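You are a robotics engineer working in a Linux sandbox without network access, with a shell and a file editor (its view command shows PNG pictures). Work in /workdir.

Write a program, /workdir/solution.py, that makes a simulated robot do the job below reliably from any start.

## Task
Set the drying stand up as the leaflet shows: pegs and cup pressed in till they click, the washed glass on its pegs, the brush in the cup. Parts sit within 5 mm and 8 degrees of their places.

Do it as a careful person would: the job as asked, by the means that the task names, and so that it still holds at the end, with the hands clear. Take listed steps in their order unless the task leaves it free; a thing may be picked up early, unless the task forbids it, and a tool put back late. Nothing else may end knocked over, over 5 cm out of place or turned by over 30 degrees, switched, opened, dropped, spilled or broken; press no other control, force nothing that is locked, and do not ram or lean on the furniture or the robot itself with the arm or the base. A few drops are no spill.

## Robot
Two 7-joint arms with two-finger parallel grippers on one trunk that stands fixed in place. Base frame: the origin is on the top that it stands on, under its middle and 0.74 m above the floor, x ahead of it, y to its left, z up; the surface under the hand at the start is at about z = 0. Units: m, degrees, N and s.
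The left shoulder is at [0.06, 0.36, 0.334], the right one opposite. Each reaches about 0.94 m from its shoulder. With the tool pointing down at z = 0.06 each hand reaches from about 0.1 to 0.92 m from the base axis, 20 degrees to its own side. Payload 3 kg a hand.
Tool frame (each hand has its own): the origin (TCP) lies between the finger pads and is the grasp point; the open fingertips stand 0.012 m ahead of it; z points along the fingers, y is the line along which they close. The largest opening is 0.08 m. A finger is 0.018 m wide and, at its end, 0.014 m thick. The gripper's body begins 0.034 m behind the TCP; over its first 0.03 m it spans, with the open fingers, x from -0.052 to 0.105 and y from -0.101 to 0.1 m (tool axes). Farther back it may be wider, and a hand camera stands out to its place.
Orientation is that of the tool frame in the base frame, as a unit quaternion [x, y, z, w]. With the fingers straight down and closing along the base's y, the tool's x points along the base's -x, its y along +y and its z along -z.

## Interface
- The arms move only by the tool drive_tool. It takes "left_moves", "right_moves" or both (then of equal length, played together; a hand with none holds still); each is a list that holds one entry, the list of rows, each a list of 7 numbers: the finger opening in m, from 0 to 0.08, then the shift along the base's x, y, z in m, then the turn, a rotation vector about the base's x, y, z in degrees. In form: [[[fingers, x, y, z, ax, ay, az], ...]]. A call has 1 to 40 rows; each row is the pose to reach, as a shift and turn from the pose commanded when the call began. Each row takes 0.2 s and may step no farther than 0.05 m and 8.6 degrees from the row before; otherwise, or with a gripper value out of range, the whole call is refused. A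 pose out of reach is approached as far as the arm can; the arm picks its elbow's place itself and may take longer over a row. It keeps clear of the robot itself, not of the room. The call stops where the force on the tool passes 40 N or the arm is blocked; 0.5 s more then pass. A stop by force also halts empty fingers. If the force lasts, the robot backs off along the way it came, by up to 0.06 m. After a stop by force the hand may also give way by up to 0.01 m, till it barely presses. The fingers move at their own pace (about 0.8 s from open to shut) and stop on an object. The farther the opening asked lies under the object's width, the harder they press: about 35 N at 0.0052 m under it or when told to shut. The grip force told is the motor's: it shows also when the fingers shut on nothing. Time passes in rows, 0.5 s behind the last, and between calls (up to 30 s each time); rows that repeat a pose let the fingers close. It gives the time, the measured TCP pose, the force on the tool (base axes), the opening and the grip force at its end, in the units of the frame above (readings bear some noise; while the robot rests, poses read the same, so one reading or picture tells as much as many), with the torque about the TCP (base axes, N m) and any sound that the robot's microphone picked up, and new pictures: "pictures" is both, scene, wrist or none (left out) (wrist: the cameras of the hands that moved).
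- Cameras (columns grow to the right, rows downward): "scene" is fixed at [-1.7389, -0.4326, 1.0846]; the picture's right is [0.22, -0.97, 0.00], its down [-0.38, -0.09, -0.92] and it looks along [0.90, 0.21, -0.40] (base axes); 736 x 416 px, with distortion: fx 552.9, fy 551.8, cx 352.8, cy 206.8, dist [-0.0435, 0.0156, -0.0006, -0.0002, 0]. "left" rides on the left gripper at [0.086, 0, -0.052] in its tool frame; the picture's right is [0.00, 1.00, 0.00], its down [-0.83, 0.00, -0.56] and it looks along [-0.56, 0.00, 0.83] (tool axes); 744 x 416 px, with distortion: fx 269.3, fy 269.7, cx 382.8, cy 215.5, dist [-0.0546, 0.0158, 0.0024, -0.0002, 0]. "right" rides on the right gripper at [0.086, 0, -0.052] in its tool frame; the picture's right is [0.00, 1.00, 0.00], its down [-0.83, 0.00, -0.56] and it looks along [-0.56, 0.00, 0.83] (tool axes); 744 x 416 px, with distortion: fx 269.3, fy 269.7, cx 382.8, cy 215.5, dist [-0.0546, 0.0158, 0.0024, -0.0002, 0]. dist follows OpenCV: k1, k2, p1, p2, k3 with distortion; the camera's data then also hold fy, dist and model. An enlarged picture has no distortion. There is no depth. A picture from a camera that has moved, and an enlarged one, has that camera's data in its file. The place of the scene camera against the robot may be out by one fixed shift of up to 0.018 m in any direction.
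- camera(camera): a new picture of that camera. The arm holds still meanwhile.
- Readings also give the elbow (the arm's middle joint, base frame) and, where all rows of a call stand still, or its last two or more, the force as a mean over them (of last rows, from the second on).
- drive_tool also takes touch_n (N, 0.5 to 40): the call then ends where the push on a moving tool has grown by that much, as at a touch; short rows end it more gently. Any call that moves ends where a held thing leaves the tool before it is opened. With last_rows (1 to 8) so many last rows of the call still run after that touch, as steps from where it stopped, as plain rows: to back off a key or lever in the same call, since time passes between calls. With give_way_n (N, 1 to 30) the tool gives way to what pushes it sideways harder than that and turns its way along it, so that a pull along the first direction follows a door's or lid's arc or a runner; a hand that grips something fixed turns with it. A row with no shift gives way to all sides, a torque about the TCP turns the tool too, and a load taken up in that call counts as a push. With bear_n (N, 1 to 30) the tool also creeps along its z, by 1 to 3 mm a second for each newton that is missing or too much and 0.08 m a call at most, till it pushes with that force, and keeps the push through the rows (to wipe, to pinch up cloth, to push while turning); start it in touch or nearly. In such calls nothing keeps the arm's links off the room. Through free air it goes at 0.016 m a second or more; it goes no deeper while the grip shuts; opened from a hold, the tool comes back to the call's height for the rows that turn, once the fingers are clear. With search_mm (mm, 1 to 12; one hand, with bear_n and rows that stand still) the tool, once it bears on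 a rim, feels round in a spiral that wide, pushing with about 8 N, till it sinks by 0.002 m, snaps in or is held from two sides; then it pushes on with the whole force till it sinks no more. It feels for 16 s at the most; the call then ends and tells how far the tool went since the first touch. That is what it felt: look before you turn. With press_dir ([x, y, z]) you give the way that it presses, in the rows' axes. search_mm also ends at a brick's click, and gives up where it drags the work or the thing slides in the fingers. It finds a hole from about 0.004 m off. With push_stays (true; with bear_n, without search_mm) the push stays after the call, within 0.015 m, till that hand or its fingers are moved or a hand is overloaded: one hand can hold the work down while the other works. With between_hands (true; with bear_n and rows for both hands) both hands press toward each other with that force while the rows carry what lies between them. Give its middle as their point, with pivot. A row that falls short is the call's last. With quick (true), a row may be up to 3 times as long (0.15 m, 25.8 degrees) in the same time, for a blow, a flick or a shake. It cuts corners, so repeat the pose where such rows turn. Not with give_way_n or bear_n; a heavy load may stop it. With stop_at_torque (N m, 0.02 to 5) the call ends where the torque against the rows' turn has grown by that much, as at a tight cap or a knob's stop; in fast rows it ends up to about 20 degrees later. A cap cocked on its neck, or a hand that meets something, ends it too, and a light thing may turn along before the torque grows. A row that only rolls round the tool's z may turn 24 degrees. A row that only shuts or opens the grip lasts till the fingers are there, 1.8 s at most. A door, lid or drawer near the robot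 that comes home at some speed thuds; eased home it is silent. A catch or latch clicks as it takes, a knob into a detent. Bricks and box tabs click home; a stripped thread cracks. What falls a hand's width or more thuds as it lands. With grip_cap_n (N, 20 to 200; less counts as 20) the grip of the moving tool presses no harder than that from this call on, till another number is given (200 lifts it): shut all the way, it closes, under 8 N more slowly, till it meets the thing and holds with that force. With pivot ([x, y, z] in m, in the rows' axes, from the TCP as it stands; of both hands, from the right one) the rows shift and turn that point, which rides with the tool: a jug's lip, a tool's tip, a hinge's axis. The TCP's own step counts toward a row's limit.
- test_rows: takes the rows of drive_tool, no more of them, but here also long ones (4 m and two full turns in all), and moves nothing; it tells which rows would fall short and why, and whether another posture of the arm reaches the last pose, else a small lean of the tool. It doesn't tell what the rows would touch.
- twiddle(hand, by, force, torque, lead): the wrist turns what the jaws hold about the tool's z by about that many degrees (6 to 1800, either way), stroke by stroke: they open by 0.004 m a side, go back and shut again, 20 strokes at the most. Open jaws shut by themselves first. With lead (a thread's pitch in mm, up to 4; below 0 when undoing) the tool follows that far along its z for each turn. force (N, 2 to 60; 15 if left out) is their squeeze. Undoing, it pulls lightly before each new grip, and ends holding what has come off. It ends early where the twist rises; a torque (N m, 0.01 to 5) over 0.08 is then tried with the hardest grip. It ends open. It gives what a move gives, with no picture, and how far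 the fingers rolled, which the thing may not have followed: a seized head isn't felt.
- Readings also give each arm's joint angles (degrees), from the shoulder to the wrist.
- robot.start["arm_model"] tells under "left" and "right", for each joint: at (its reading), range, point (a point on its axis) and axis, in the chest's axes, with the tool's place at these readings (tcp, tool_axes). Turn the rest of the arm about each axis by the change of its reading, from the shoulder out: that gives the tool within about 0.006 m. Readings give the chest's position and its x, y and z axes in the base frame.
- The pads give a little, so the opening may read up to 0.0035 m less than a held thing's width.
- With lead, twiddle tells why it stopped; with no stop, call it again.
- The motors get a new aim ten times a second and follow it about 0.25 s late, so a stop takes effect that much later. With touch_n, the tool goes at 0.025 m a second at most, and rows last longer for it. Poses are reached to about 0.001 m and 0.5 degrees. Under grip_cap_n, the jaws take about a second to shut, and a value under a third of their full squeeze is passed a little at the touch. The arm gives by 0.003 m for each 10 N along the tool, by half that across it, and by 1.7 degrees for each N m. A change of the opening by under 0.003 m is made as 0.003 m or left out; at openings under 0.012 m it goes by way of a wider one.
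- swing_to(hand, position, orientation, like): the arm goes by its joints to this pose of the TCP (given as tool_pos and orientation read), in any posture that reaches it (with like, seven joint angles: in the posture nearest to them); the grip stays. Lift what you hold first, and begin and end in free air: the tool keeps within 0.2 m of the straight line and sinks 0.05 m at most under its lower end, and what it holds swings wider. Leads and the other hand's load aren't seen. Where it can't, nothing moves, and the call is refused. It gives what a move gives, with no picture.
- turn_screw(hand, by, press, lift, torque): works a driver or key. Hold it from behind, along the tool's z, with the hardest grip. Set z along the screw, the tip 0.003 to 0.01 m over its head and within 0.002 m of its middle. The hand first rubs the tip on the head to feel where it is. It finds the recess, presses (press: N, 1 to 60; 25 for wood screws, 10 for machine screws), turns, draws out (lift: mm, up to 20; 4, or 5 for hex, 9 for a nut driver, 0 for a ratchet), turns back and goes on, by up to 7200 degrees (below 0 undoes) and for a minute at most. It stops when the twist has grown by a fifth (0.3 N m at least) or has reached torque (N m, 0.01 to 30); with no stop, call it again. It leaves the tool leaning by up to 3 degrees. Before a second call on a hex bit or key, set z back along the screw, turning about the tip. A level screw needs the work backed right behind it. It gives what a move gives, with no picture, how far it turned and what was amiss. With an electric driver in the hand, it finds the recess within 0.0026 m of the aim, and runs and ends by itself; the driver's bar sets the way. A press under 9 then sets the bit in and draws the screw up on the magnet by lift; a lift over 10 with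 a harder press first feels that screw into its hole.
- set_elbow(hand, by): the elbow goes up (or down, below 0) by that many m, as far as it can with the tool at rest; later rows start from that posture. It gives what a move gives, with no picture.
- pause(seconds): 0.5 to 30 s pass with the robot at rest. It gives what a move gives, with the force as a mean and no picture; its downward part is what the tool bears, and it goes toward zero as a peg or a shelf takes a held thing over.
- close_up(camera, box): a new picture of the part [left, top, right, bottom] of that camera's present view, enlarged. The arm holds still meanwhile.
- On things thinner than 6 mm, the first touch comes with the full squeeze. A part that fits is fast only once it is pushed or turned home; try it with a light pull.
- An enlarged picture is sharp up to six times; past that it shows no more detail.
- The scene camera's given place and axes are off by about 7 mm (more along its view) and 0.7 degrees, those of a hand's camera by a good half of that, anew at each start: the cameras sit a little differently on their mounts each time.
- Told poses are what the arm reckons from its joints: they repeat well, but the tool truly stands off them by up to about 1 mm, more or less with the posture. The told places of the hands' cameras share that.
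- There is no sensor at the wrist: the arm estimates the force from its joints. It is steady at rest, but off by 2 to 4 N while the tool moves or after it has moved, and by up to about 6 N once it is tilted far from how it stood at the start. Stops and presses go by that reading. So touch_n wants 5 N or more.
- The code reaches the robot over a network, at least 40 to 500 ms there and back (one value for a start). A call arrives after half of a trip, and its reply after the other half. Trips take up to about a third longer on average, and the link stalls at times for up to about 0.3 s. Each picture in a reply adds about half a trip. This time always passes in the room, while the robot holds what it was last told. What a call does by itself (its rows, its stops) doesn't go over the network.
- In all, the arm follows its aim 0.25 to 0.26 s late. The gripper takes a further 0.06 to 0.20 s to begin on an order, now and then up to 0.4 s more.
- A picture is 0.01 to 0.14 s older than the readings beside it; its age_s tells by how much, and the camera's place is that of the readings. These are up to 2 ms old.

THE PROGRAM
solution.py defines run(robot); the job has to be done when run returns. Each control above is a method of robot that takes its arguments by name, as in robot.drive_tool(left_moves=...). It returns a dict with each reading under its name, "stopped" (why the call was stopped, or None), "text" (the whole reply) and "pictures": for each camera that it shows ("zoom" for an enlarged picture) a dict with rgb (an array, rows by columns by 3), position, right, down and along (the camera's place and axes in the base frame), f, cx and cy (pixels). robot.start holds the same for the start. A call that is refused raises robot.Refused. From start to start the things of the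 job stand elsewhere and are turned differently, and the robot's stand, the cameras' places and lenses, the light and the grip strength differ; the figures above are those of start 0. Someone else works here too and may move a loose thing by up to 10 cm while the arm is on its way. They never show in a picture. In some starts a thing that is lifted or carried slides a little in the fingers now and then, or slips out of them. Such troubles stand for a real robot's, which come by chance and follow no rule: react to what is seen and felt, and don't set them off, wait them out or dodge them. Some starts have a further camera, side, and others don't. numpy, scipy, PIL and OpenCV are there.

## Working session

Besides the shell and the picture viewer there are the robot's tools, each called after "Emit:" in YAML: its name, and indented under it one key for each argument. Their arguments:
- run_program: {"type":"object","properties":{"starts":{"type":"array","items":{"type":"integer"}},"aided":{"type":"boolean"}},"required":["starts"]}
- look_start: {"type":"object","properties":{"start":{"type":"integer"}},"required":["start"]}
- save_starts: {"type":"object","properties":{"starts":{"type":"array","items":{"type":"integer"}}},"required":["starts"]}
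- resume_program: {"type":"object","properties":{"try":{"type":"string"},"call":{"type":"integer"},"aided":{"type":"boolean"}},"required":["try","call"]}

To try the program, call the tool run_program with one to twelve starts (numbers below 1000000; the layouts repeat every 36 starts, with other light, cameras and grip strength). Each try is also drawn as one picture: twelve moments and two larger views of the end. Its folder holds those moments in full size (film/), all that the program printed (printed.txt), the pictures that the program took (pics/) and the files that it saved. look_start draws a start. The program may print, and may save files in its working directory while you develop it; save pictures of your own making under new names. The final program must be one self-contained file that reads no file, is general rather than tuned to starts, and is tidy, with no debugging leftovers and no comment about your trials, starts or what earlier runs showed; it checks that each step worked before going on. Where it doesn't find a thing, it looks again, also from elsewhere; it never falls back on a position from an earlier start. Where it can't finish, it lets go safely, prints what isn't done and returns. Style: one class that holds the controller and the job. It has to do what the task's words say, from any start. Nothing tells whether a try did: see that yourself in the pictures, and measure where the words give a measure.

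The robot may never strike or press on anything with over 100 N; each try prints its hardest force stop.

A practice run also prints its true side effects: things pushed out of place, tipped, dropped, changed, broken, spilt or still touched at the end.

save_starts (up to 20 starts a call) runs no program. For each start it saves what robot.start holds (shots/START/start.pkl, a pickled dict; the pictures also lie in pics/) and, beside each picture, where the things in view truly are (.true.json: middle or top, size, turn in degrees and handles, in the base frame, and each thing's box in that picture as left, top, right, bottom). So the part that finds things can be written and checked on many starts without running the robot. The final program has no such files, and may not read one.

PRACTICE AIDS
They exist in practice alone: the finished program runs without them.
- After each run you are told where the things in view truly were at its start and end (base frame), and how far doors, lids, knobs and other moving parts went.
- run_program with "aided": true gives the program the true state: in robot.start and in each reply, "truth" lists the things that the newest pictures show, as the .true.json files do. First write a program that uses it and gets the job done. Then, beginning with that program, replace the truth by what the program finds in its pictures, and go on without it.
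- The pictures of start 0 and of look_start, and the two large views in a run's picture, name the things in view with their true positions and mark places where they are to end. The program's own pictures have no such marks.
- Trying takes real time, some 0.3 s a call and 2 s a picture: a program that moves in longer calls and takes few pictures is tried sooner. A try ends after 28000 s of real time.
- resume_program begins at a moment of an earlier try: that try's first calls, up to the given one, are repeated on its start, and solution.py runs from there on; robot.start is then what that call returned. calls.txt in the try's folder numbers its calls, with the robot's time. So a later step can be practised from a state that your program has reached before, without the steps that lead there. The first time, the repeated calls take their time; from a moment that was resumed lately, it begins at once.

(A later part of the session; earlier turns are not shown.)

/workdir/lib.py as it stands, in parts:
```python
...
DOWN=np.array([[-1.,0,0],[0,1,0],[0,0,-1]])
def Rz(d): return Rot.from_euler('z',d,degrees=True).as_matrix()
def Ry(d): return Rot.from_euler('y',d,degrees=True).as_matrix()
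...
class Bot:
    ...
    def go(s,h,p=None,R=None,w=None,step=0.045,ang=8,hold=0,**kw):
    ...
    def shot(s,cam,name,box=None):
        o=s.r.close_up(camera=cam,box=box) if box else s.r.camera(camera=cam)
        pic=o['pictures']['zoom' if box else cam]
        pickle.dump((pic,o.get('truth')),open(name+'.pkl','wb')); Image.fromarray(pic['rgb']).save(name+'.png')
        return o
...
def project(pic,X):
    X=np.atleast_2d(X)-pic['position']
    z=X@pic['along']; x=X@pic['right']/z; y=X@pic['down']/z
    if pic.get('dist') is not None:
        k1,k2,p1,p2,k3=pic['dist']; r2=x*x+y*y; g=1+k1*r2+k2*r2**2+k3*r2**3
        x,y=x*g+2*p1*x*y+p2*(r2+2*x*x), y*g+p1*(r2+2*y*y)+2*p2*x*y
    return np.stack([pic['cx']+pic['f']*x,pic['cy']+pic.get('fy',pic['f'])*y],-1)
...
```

View /workdir/runs/005_start1/film.png

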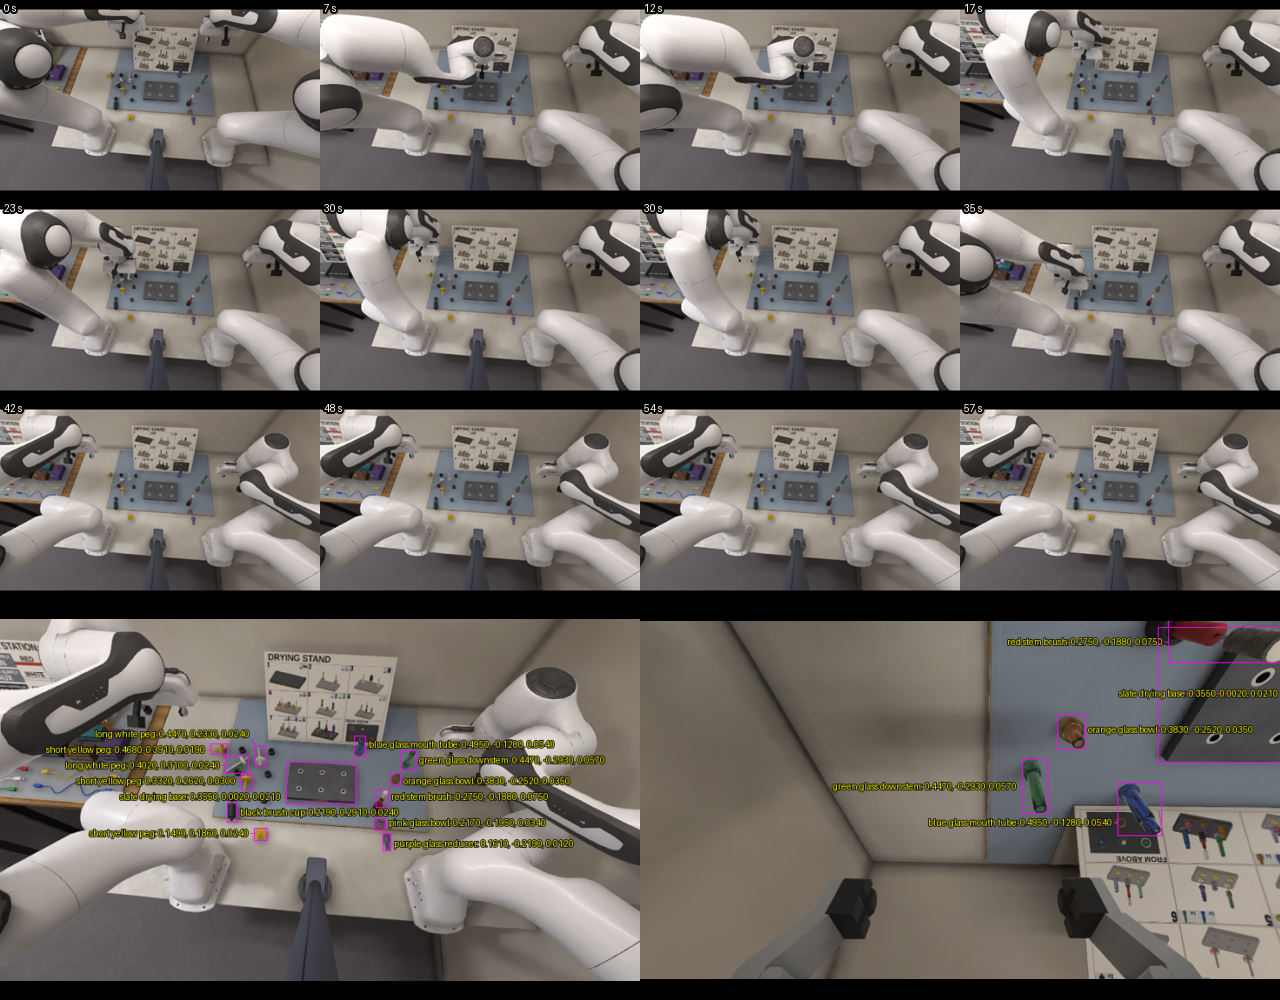

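View /workdir/v.png

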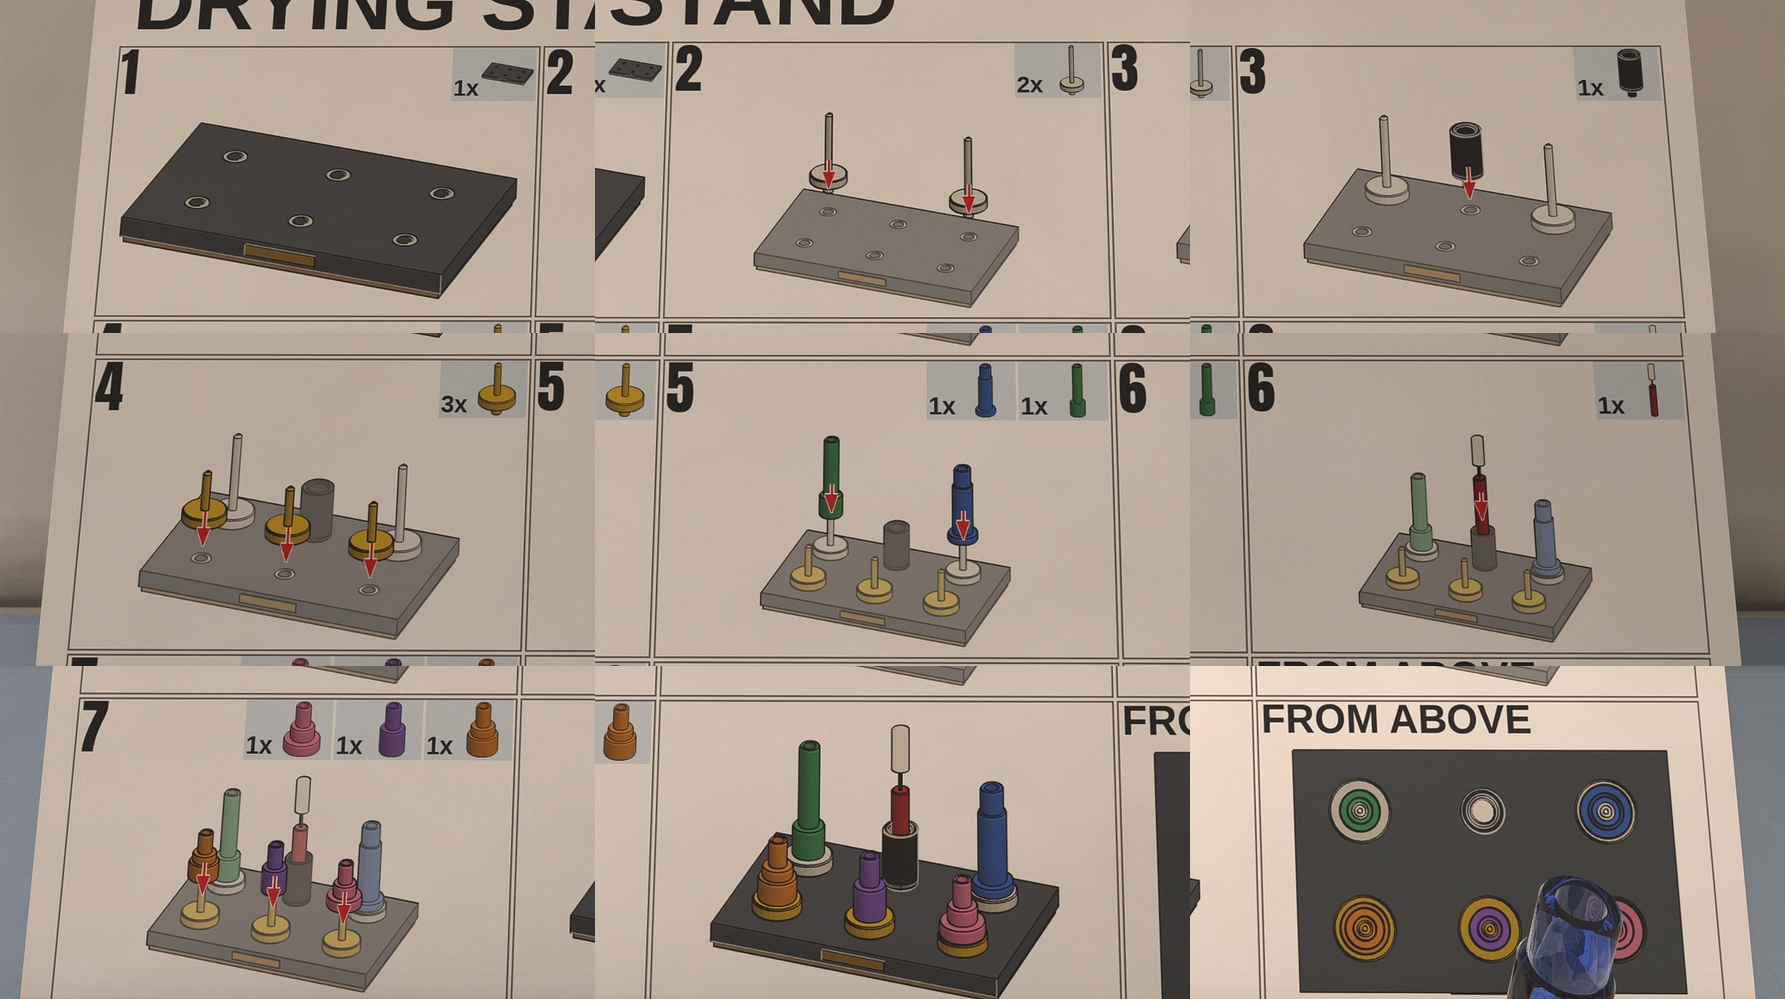

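View /workdir/v2.png

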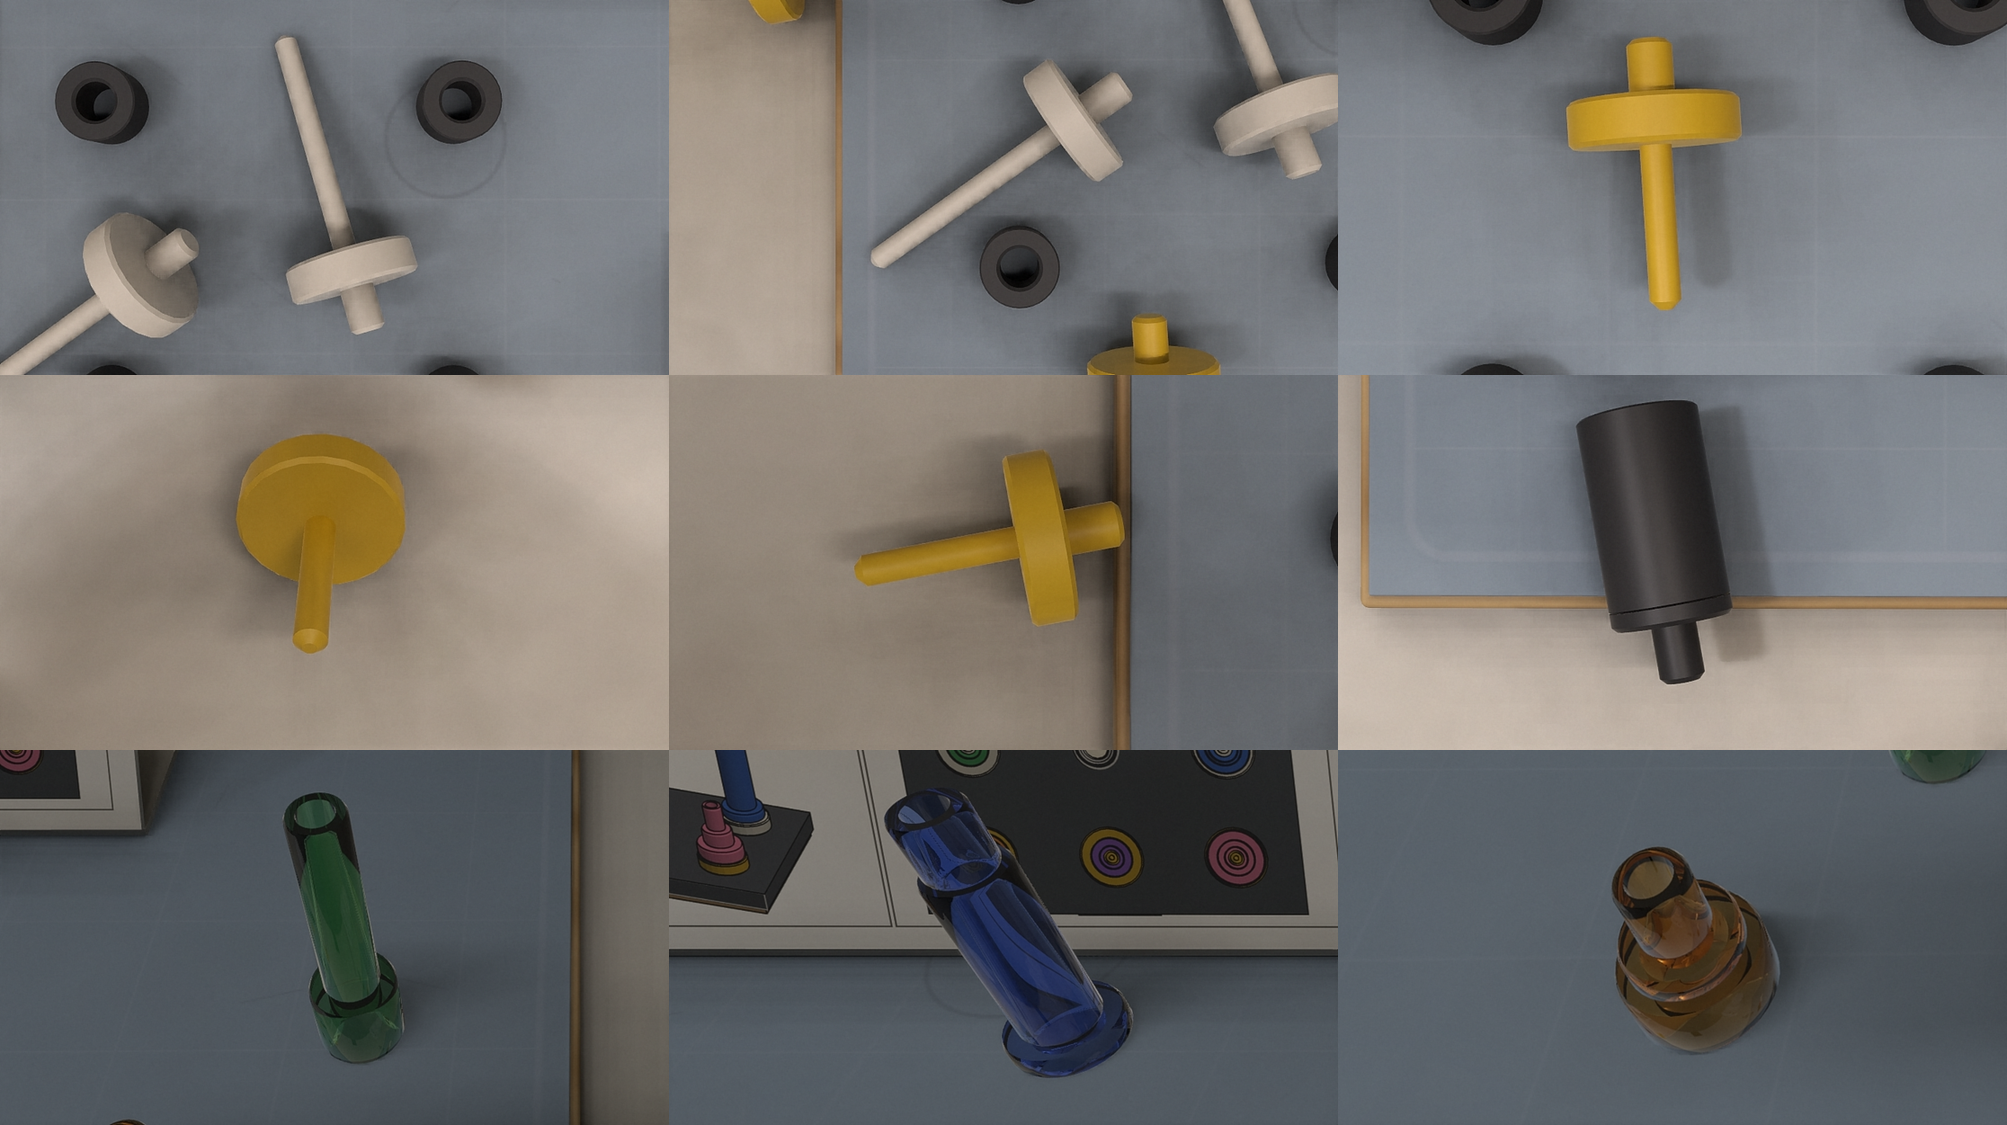

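```bash
cd /workdir; python3 - <<'E'
import pickle
from PIL import Image
for name,ss in (('v.png',[2,3,7,12,15,17,22,23,25,26,30,33]),):
    W=Image.new('RGB',(3*662,4*374))
    for i,s in enumerate(ss):
        st=pickle.load(open(f'shots/{s}/start.pkl','rb'))
        W.paste(Image.fromarray(st['pictures']['scene']['rgb']).resize((662,374)),((i%3)*662,(i//3)*374))
    W.save(name)
W=Image.new('RGB',(6*330,6*220))
import numpy as np, json, sys
sys.path.insert(0,'.')
from lib import project
import cv2
for s in range(36):
    st=pickle.load(open(f'shots/{s}/start.pkl','rb'))
    th=json.load(open(f'shots/{s}/pics/000_scene.true.json'))['things']+json.load(open(f'shots/{s}/pics/000_left.true.json'))['things']
    c=[t for t in th if 'leaflet' in t['name']][0]['centre']
    best=None
    for cam,p in st['pictures'].items():
        u,v=np.meshgrid(np.linspace(0.21,-0.21,330),np.linspace(0.62,0,220))
        X=np.stack([c[0]-0.0965+v*0.17,c[1]+u,0.011+v*0.265],-1).reshape(-1,3)
        uv=project(p,X).reshape(220,330,2).astype(np.float32)
        h,w=p['rgb'].shape[:2]
        ins=((uv[...,0]>0)&(uv[...,0]<w)&(uv[...,1]>0)&(uv[...,1]<h))[130:].mean()
        if cam=='side': continue
        sc=ins**3*p['f']/np.linalg.norm(p['position']-c)
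        if best is None or sc>best[0]: best=(sc,cv2.remap(p['rgb'],uv[...,0],uv[...,1],cv2.INTER_LINEAR))
    W.paste(Image.fromarray(best[1]),((s%6)*330,(s//6)*220))
W.save('v2.png')
E
```

```text
(no output)
```

View /workdir/v.png

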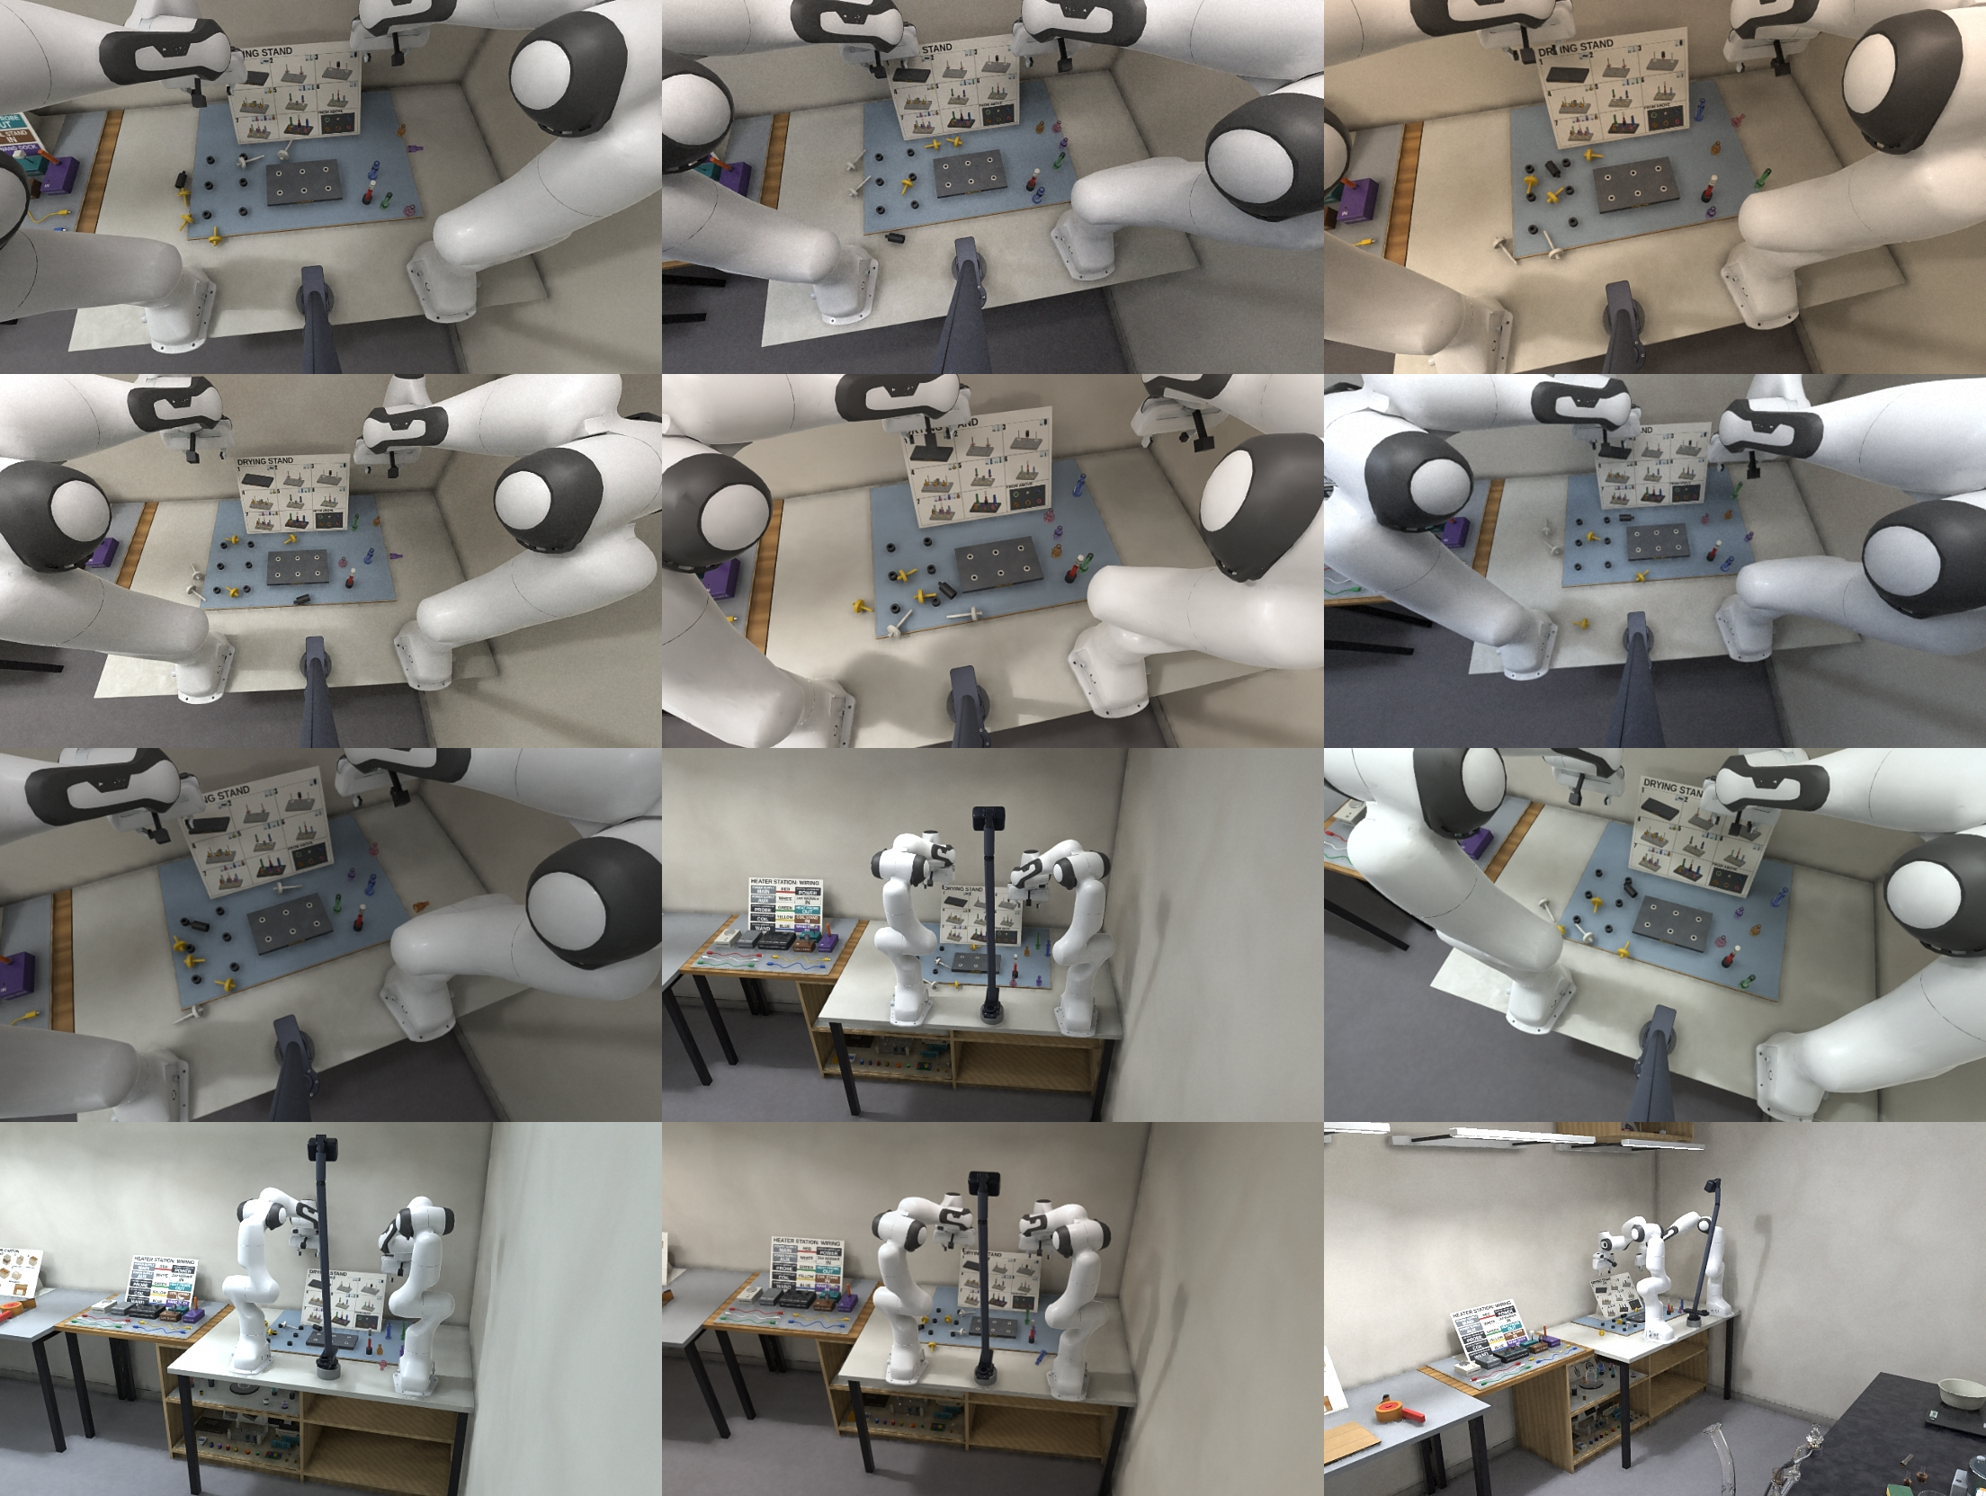

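View /workdir/v2.png

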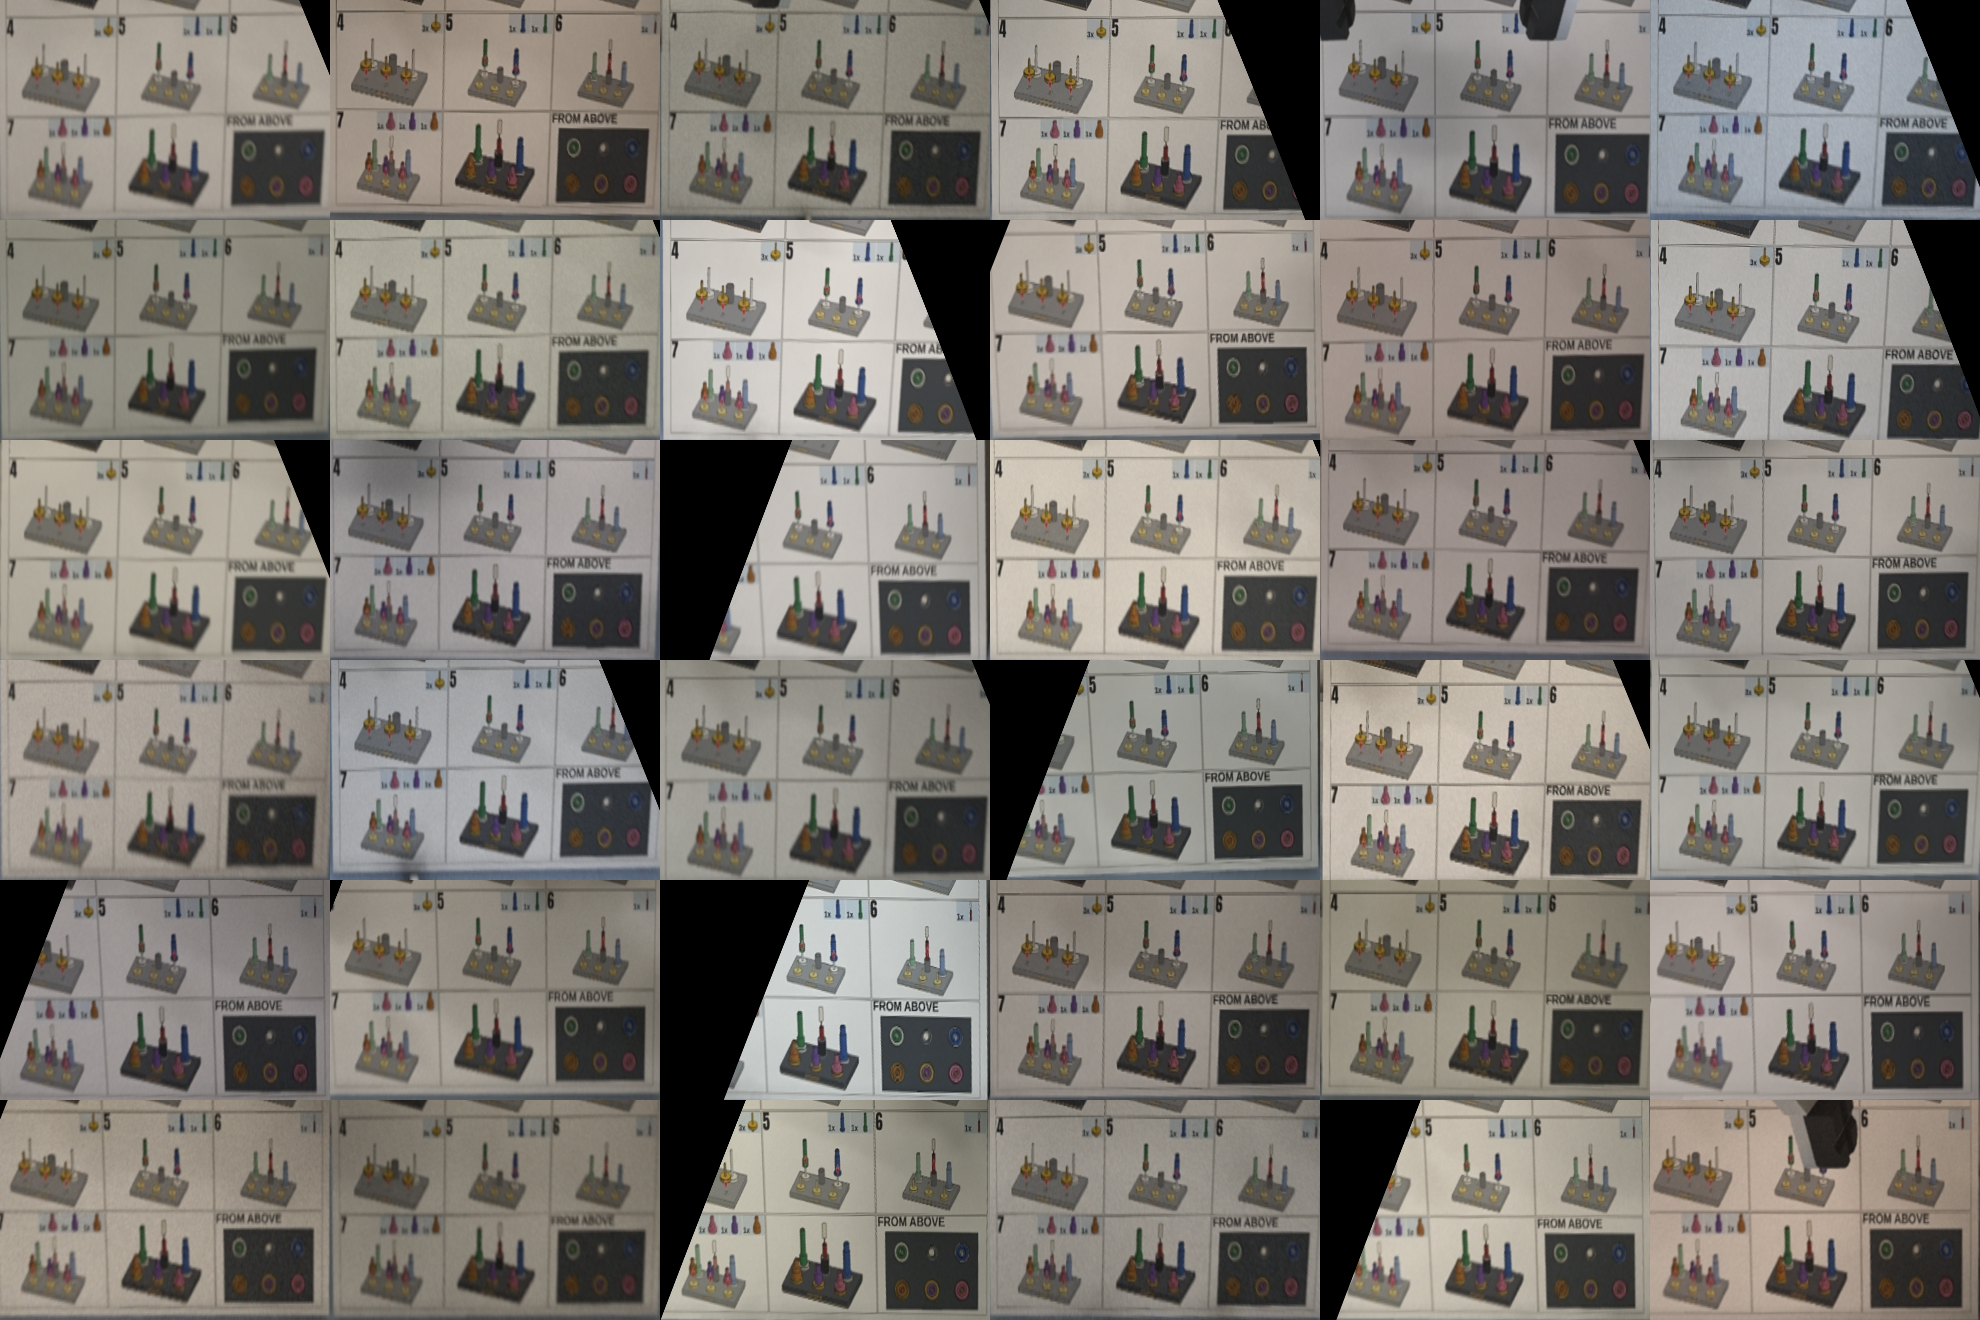

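```bash
cd /workdir; cat > kin.py <<'E'
import numpy as np
from scipy.spatial.transform import Rotation as Rot
DH=[(0,0.333,0),(0,0,-90),(0,0.316,90),(0.0825,0,90),(-0.0825,0.384,-90),(0,0,90),(0.088,0,90)]
def frames(h,a):
    s=1 if h=='right' else -1
    q=np.radians([s*a[0],a[1],s*a[2],-a[3],s*a[4],180-a[5],s*a[6]+45])
    T=np.eye(4);T[:3,3]=[0.06,-0.36*s,0.001];out=[]
    for (aa,d,al),t in zip(DH,q):
        ca,sa=np.cos(np.radians(al)),np.sin(np.radians(al));c,n=np.cos(t),np.sin(t)
        T=T@np.array([[c,-n,0,aa],[n*ca,c*ca,-sa,-d*sa],[n*sa,c*sa,ca,d*ca],[0,0,0,1]]);out.append(T)
    E=np.eye(4);E[:3,:3]=Rot.from_euler('z',135,degrees=True).as_matrix();E[2,3]=0.207
    out.append(T@E);return out
SPH={0:[(0,-.08,0,.06),(0,-.03,0,.06),(0,0,-.12,.06),(0,0,-.17,.06)],1:[(0,0,.03,.06),(0,0,.08,.06),(0,-.12,0,.06),(0,-.17,0,.06)],
2:[(0,0,-.06,.05),(0,0,-.1,.06),(.08,.06,0,.055),(.08,.02,0,.055)],3:[(0,0,.02,.055),(0,0,.06,.055),(-.08,.095,0,.06),(-.08,.06,0,.055)],
4:[(0,.055,0,.06),(0,.075,0,.06),(0,0,-.22,.06),(0,.05,-.18,.05),(0,.08,-.14,.035),(0,.09,-.08,.035)],5:[(0,0,0,.06),(.08,.03,0,.06),(.08,-.01,0,.06)],6:[(0,0,.07,.05),(.03,.03,.08,.03),(.05,.05,.085,.025)]}
def spheres(h,a):
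    F=frames(h,a);return np.array([[*(F[i]@[*s[:3],1])[:3],s[3],i] for i in SPH for s in SPH[i]])
E
python3 - <<'E'
import pickle,numpy as np,json
from kin import *
from lib import project
np.set_printoptions(precision=4,suppress=True)
for s in (0,1,4,15):
    st=pickle.load(open(f'shots/{s}/start.pkl','rb'))
    for h in('left','right'):
        F=frames(h,st['arm_model'][h]['at']);print(h,F[-1][:3,3]-st[h+'_tool_pos'],Rot.from_matrix(F[-1][:3,:3]@Rot.from_quat(st[h+'_orientation']).as_matrix().T).as_rotvec(degrees=True),F[3][:3,3]-st[h+'_elbow'],st['arm_model'][h]['range'][6])
print(frames('left',[14.0, -16.7, 35.5, 146.1, -35.9, 29.2, 79.2])[-1][:3,3],frames('left',[38.9, -17.1, 0.8, 171.2, 25.3, 55.8, 19.6])[-1][:3,3])
S=spheres('right',[30.8,-67.5,-35.3,174.6,-41.8,62.3,31.7]);i=np.argsort(S[:,1]-S[:,3])[:3];print(S[i],(S[:,1]-S[:,3])[i])
# walls
import cv2
def ray(p,u,v):
    K=np.array([[p['f'],0,p['cx']],[0,p['fy'],p['cy']],[0,0,1]]);x,y=cv2.undistortPoints(np.array([[[u,v]]],float),K,np.array(p['dist']))[0,0]
    d=p['along']+x*p['right']+y*p['down'];return p['position']-d*p['position'][2]/d[2]
p=pickle.load(open('shots/0/start.pkl','rb'))['pictures']['right']
for uv in((190,213),(85,0),(300,214)):print(ray(p,*uv)-[0.305,0.052,0])
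E
```

```text
left [-0.0001  0.     -0.0002] [0.0683 0.005  0.0294] [ 0.0005 -0.0001  0.0003] [-209.0, 119.0]
right [-0.0001  0.      0.    ] [-0.0374 -0.0198  0.0273] [-0.0001  0.0003 -0.0004] [-209.0, 119.0]
left [-0.0001 -0.0001 -0.    ] [ 0.0147  0.0145 -0.0247] [-0.0005  0.     -0.0003] [-209.0, 119.0]
right [-0.0001 -0.0001 -0.0001] [ 0.0096  0.0038 -0.0308] [-0.     -0.0003 -0.0004] [-209.0, 119.0]
left [ 0.0001 -0.0002  0.0001] [-0.0231  0.0066 -0.0232] [0.0005 0.0004 0.0004] [-209.0, 119.0]
right [-0.0003 -0.0001  0.0001] [0.0658 0.0279 0.0389] [ 0.     -0.0003 -0.0004] [-209.0, 119.0]
left [-0.0002 -0.0002 -0.0001] [ 0.0044 -0.0113 -0.0118] [-0.0003  0.0003 -0.0005] [-209.0, 119.0]
right [ 0.0001 -0.0001  0.0001] [-0.0078 -0.007  -0.0766] [ 0.0002 -0.0001 -0.0003] [-209.0, 119.0]
[0.405  0.0024 0.3004] [0.1901 0.1856 0.1325]
[[-0.1305 -0.5861  0.4851  0.055   3.    ]
 [-0.1397 -0.5535  0.5065  0.055   3.    ]
 [-0.0547 -0.5412  0.5615  0.055   3.    ]] [-0.6411 -0.6085 -0.5962]
[ 0.3919 -0.6371  0.    ]
[ 0.1401 -0.6408  0.    ]
[ 0.3939 -0.4705  0.    ]
```

```bash
cd /workdir; cat >> kin.py <<'E'
LO=np.array([-164,-99,-164,6,-164,-33,-209.]);HI=np.array([164,99,164,174,164,179,119.])
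def jac(h,a):
    F=frames(h,a);s=1 if h=='right' else -1;sg=[s,1,s,-1,s,-1,s];p=F[-1][:3,3]
    return np.array([np.r_[np.cross(F[i][:3,2],p-F[i][:3,3]),F[i][:3,2]]*sg[i] for i in range(7)]).T,F[-1]
def ik(h,a,p,R,pull=None):
    a=np.array(a,float)
    for it in range(200):
        J,T=jac(h,a);e=np.r_[p-T[:3,3],Rot.from_matrix(R@T[:3,:3].T).as_rotvec()]
        Ji=J.T@np.linalg.inv(J@J.T+1e-5*np.eye(6));d=Ji@e
        if pull is not None and it<150:d+=(np.eye(7)-Ji@J)@np.radians(np.array(pull)-a)*0.3
        a=np.clip(a+np.degrees(d)*min(1,0.1/max(1e-9,np.abs(d).max())),LO,HI)
    return a,np.linalg.norm(e)
E
cat > ex3.py <<'E'
import time
def swing(b,h,p,R,pull):
    a,e=ik(h,b.last[h+'_joint angles'],np.array(p),R,pull)
    S=spheres(h,a)
    print('swing',h,p,'from',b.last[h+'_joint angles'],'like',a.round(1),'err',round(e,4),'ymin',(S[:,1]-S[:,3]).min().round(3),'t',b.last['time_s'])
    o=b.r.swing_to(hand=h,position=list(p),orientation=Rot.from_matrix(R).as_quat().tolist(),like=a.tolist())
    print('   ->',o[h+'_joint angles'],o[h+'_tool_pos'],o[h+'_orientation'],o['time_s'],[l for l in o['text'].split('\n') if not l.startswith(('left_','right_','chest','head','time'))])
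    b.last=o;b.p[h]=np.array(p);b.R[h]=R
    return o
def run(robot):
    b=Bot(robot)
    o=robot.test_rows(left_moves=[[[0.08,-0.1,0,0,0,0,0],[0.08,-0.45,0,-0.2,0,0,0],[0.08,-0.45,0.1,-0.2,0,0,170]]]);print({k:v for k,v in o.items() if k!='text'});print(o['text'])
    o=swing(b,'right',[0.42,-0.33,0.33],DOWN,[0,0,0,120,0,60,0]);print(o.keys())
    swing(b,'left',[0.42,0.33,0.33],DOWN,[40,0,-40,120,0,60,0])
    swing(b,'left',[0.42,0.33,0.33],DOWN,[-40,0,40,120,0,60,0])
    o=robot.set_elbow(hand='left',by=0.03);print(o['text']);b.last=o
    swing(b,'left',[0.42,0.33,0.33],DOWN,[0,0,0,120,0,60,0])
    # photograph the left hand with the right camera
    swing(b,'left',[0.40,0.17,0.22],DOWN,[0,0,0,120,0,60,0])
    swing(b,'right',[0.40,-0.13,0.30],Rz(90)@Ry(-50)@DOWN,[0,0,0,120,0,60,0])
    b.shot('right','g0');print(b.last['left_tool_pos'])
    b.go('left',R=Rz(-90)@DOWN);b.shot('right','g1')
    b.go('left',w=0.007);b.shot('right','g2');b.shot('right','g2z',[280,60,480,200]);b.shot('left','f0');b.shot('left','f0z',[280,280,480,400])
    b.go('left',w=0.03);b.shot('left','f1');b.shot('left','f1z',[280,280,480,400])
    b.go('left',R=DOWN,w=0.08);b.shot('right','g0z',[280,60,480,200])
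    o=robot.drive_tool(left_moves=[[[0.08,0,0,0,0,0,0]]*3]);print(o['text'])
E
cat lib.py kin.py ex3.py > solution.py; python3 - <<'E'
exec(open('solution.py').read())
for h,p,R in (('right',[0.40,-0.13,0.30],Rz(90)@Ry(-50)@DOWN),('left',[0.42,0.33,0.33],DOWN)):
    a,e=ik(h,[0,-20,0,140,0,60,0],np.array(p),R,[0,0,0,120,0,60,0]);S=spheres(h,a);print(a,e,(S[:,1]-S[:,3]).min())
E
```

```text
[  28.73255017  -26.46958217   -7.92474631  157.80715528   64.12882139
   48.24731367 -114.17719198] 5.041835505812334e-16 -0.5131895635515406
[  2.13506968 -33.38870825   2.44827376 151.18295349   1.52297699
  62.19007121   3.46898764] 3.6272426044641883e-16 0.22005553778770548
```

Emit:
run_program:
  starts: [15]

```text
start 15: the program ran to its end; ended at 29 s after 22 calls; force stops 0; side effects: none; picture: runs/006_start15/film.png
truly, at the start (base frame, m): green glass downstem middle [0.293, -0.381, 0.057], turned 179.0 degrees; blue glass mouth tube middle [0.568, -0.459, 0.054], turned 97.0 degrees; orange glass bowl middle [0.36, -0.323, 0.035], turned 63.0 degrees; purple glass reducer middle [0.419, -0.345, 0.036], turned 93.0 degrees; pink glass bowl middle [0.489, -0.34, 0.034], turned -108.0 degrees; red stem brush middle [0.275, -0.338, 0.075], turned -90.0 degrees; long white peg middle [0.222, -0.027, 0.024], turned 172.0 degrees; long white peg middle [0.231, 0.139, 0.024], turned 49.0 degrees; short yellow peg middle [0.368, 0.11, 0.03], turned 20.0 degrees; short yellow peg middle [0.295, 0.238, 0.019], turned -30.0 degrees; short yellow peg middle [0.292, 0.067, 0.03], turned -2.0 degrees; black brush cup middle [0.304, 0.009, 0.024], turned -54.0 degrees; drying stand leaflet middle [0.622, -0.148, 0.144], turned -90.0 degrees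; blue work board middle [0.465, -0.148, 0.021], turned -90.0 degrees; slate drying base middle [0.355, -0.148, 0.021], turned -90.0 degrees
truly, at the end (base frame, m): green glass downstem middle [0.293, -0.381, 0.057], turned 179.0 degrees; blue glass mouth tube middle [0.568, -0.459, 0.054], turned 97.0 degrees; orange glass bowl middle [0.36, -0.323, 0.035], turned 63.0 degrees; purple glass reducer middle [0.419, -0.345, 0.036], turned 93.0 degrees; pink glass bowl middle [0.489, -0.34, 0.034], turned -108.0 degrees; red stem brush middle [0.275, -0.338, 0.075], turned -90.0 degrees; long white peg middle [0.222, -0.027, 0.024], turned 172.0 degrees; long white peg middle [0.231, 0.139, 0.024], turned 49.0 degrees; short yellow peg middle [0.368, 0.11, 0.03], turned 20.0 degrees; short yellow peg middle [0.295, 0.238, 0.019], turned -30.0 degrees; short yellow peg middle [0.292, 0.067, 0.03], turned -2.0 degrees; black brush cup middle [0.304, 0.009, 0.024], turned -54.0 degrees; slate drying base middle [0.355, -0.148, 0.021], turned -90.0 degrees; drying stand leaflet middle [0.622, -0.148, 0.144], turned -90.0 degrees; blue work board middle [0.465, -0.148, 0.021], turned -90.0 degrees
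s: [2.1, -33.4, 2.5, 151.2, 1.5, 62.2, 3.4]
right_elbow: [-0.0451, -0.3601, 0.643]
chest position: [0.0, -0.0002, 0.3342]
chest axes: [[1.0, 0.0, 0.0], [0.0, 1.0, 0.0], [0.0, 0.0, 1.0]]
head pan, tilt: [-10.8, 60.7]
swing left [0.42, 0.33, 0.33] from [-16.4, -35.4, 19.6, 150.9, 12.6, 63.3, -6.1] like [  2.1 -33.4   2.4 151.2   1.5  62.2   3.5] err 0.0 ymin 0.22 t 8.0
   -> [2.2, -33.5, 2.4, 151.3, 1.6, 62.1, 3.3] [0.4198, 0.3298, 0.3305] [0.002, 1.0, 0.0, 0.001] 9.5 []
swing left [0.4, 0.17, 0.22] from [2.2, -33.5, 2.4, 151.3, 1.6, 62.1, 3.3] like [ 13.2 -17.9  16.8 155.6   7.7  41.8  23.5] err 0.0 ymin 0.074 t 9.5
   -> [11.4, -18.1, 18.9, 155.8, 8.1, 41.6, 23.5] [0.3997, 0.17, 0.2195] [-0.002, 1.0, 0.003, 0.003] 11.0 []
swing right [0.4, -0.13, 0.3] from [2.1, -33.4, 2.5, 151.3, 1.5, 62.2, 3.4] like [  28.7  -26.5   -7.9  157.8   64.1   48.2 -114.2] err 0.0 ymin -0.513 t 11.0
   -> [29.4, -26.6, -8.7, 157.9, 63.9, 48.1, -114.2] [0.3999, -0.1305, 0.3] [0.642, -0.64, -0.299, -0.299] 14.7 []
[0.3998, 0.1701, 0.2195]
left go [0.4  0.17 0.22] got [0.3999 0.1698 0.2196] angerr 0.23 None [24.6, -17.2, 5.0, 155.8, 1.9, 41.3, -62.1] F [-1.3, -1.0, -0.4] w 0.0799
left go [0.4  0.17 0.22] got [0.3999 0.1698 0.2195] angerr 0.23 None [24.6, -17.2, 5.0, 155.8, 1.8, 41.3, -62.1] F [-1.3, -0.9, -0.1] w 0.0073
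left go [0.4  0.17 0.22] got [0.3999 0.1698 0.2195] angerr 0.23 None [24.6, -17.2, 5.0, 155.8, 1.8, 41.3, -62.1] F [-1.3, -0.8, -0.2] w 0.0304
left go [0.4  0.17 0.22] got [0.3998 0.17   0.22  ] angerr 0.34 None [11.8, -17.9, 18.4, 155.5, 8.2, 42.1, 23.3] F [0.0, 0.7, 1.0] w 0.0799
time_s: 29.1
left_tool_pos: [0.3997, 0.17, 0.2199]
left_orientation: [0.001, 1.0, 0.002, -0.002]
left_ft_force: [0.0, 0.4, 1.3]
left_mean force: [0.03, 0.46, 1.21]
left_wrist_torque: [0.0, -0.2, 0.11]
left_gripper_width: 0.0799
left_grip_force: 0.0
left_joint angles: [11.8, -17.9, 18.3, 155.5, 8.2, 42.1, 23.1]
left_elbow: [0.033, 0.339, 0.6589]
right_tool_pos: [0.4, -0.1306, 0.3002]
right_orientation: [0.641, -0.641, -0.299, -0.299]
right_ft_force: [0.0, 2.1, -2.6]
right_mean force: [0.02, 2.17, -2.65]
right_wrist_torque: [0.01, -0.02, -0.06]
right_gripper_width: 0.0799
right_grip_force: 0.1
right_joint angles: [29.4, -26.6, -8.7, 157.8, 63.8, 48.1, -114.1]
right_elbow: [0.0071, -0.404, 0.653]
left joints allow a turn about the tool's z of: [280.0, -130.0]
chest position: [0.0, -0.0002, 0.3342]
chest axes: [[1.0, 0.0, 0.0], [0.0, 1.0, 0.0], [0.0, 0.0, 1.0]]
head pan, tilt: [-10.8, 60.7]
```

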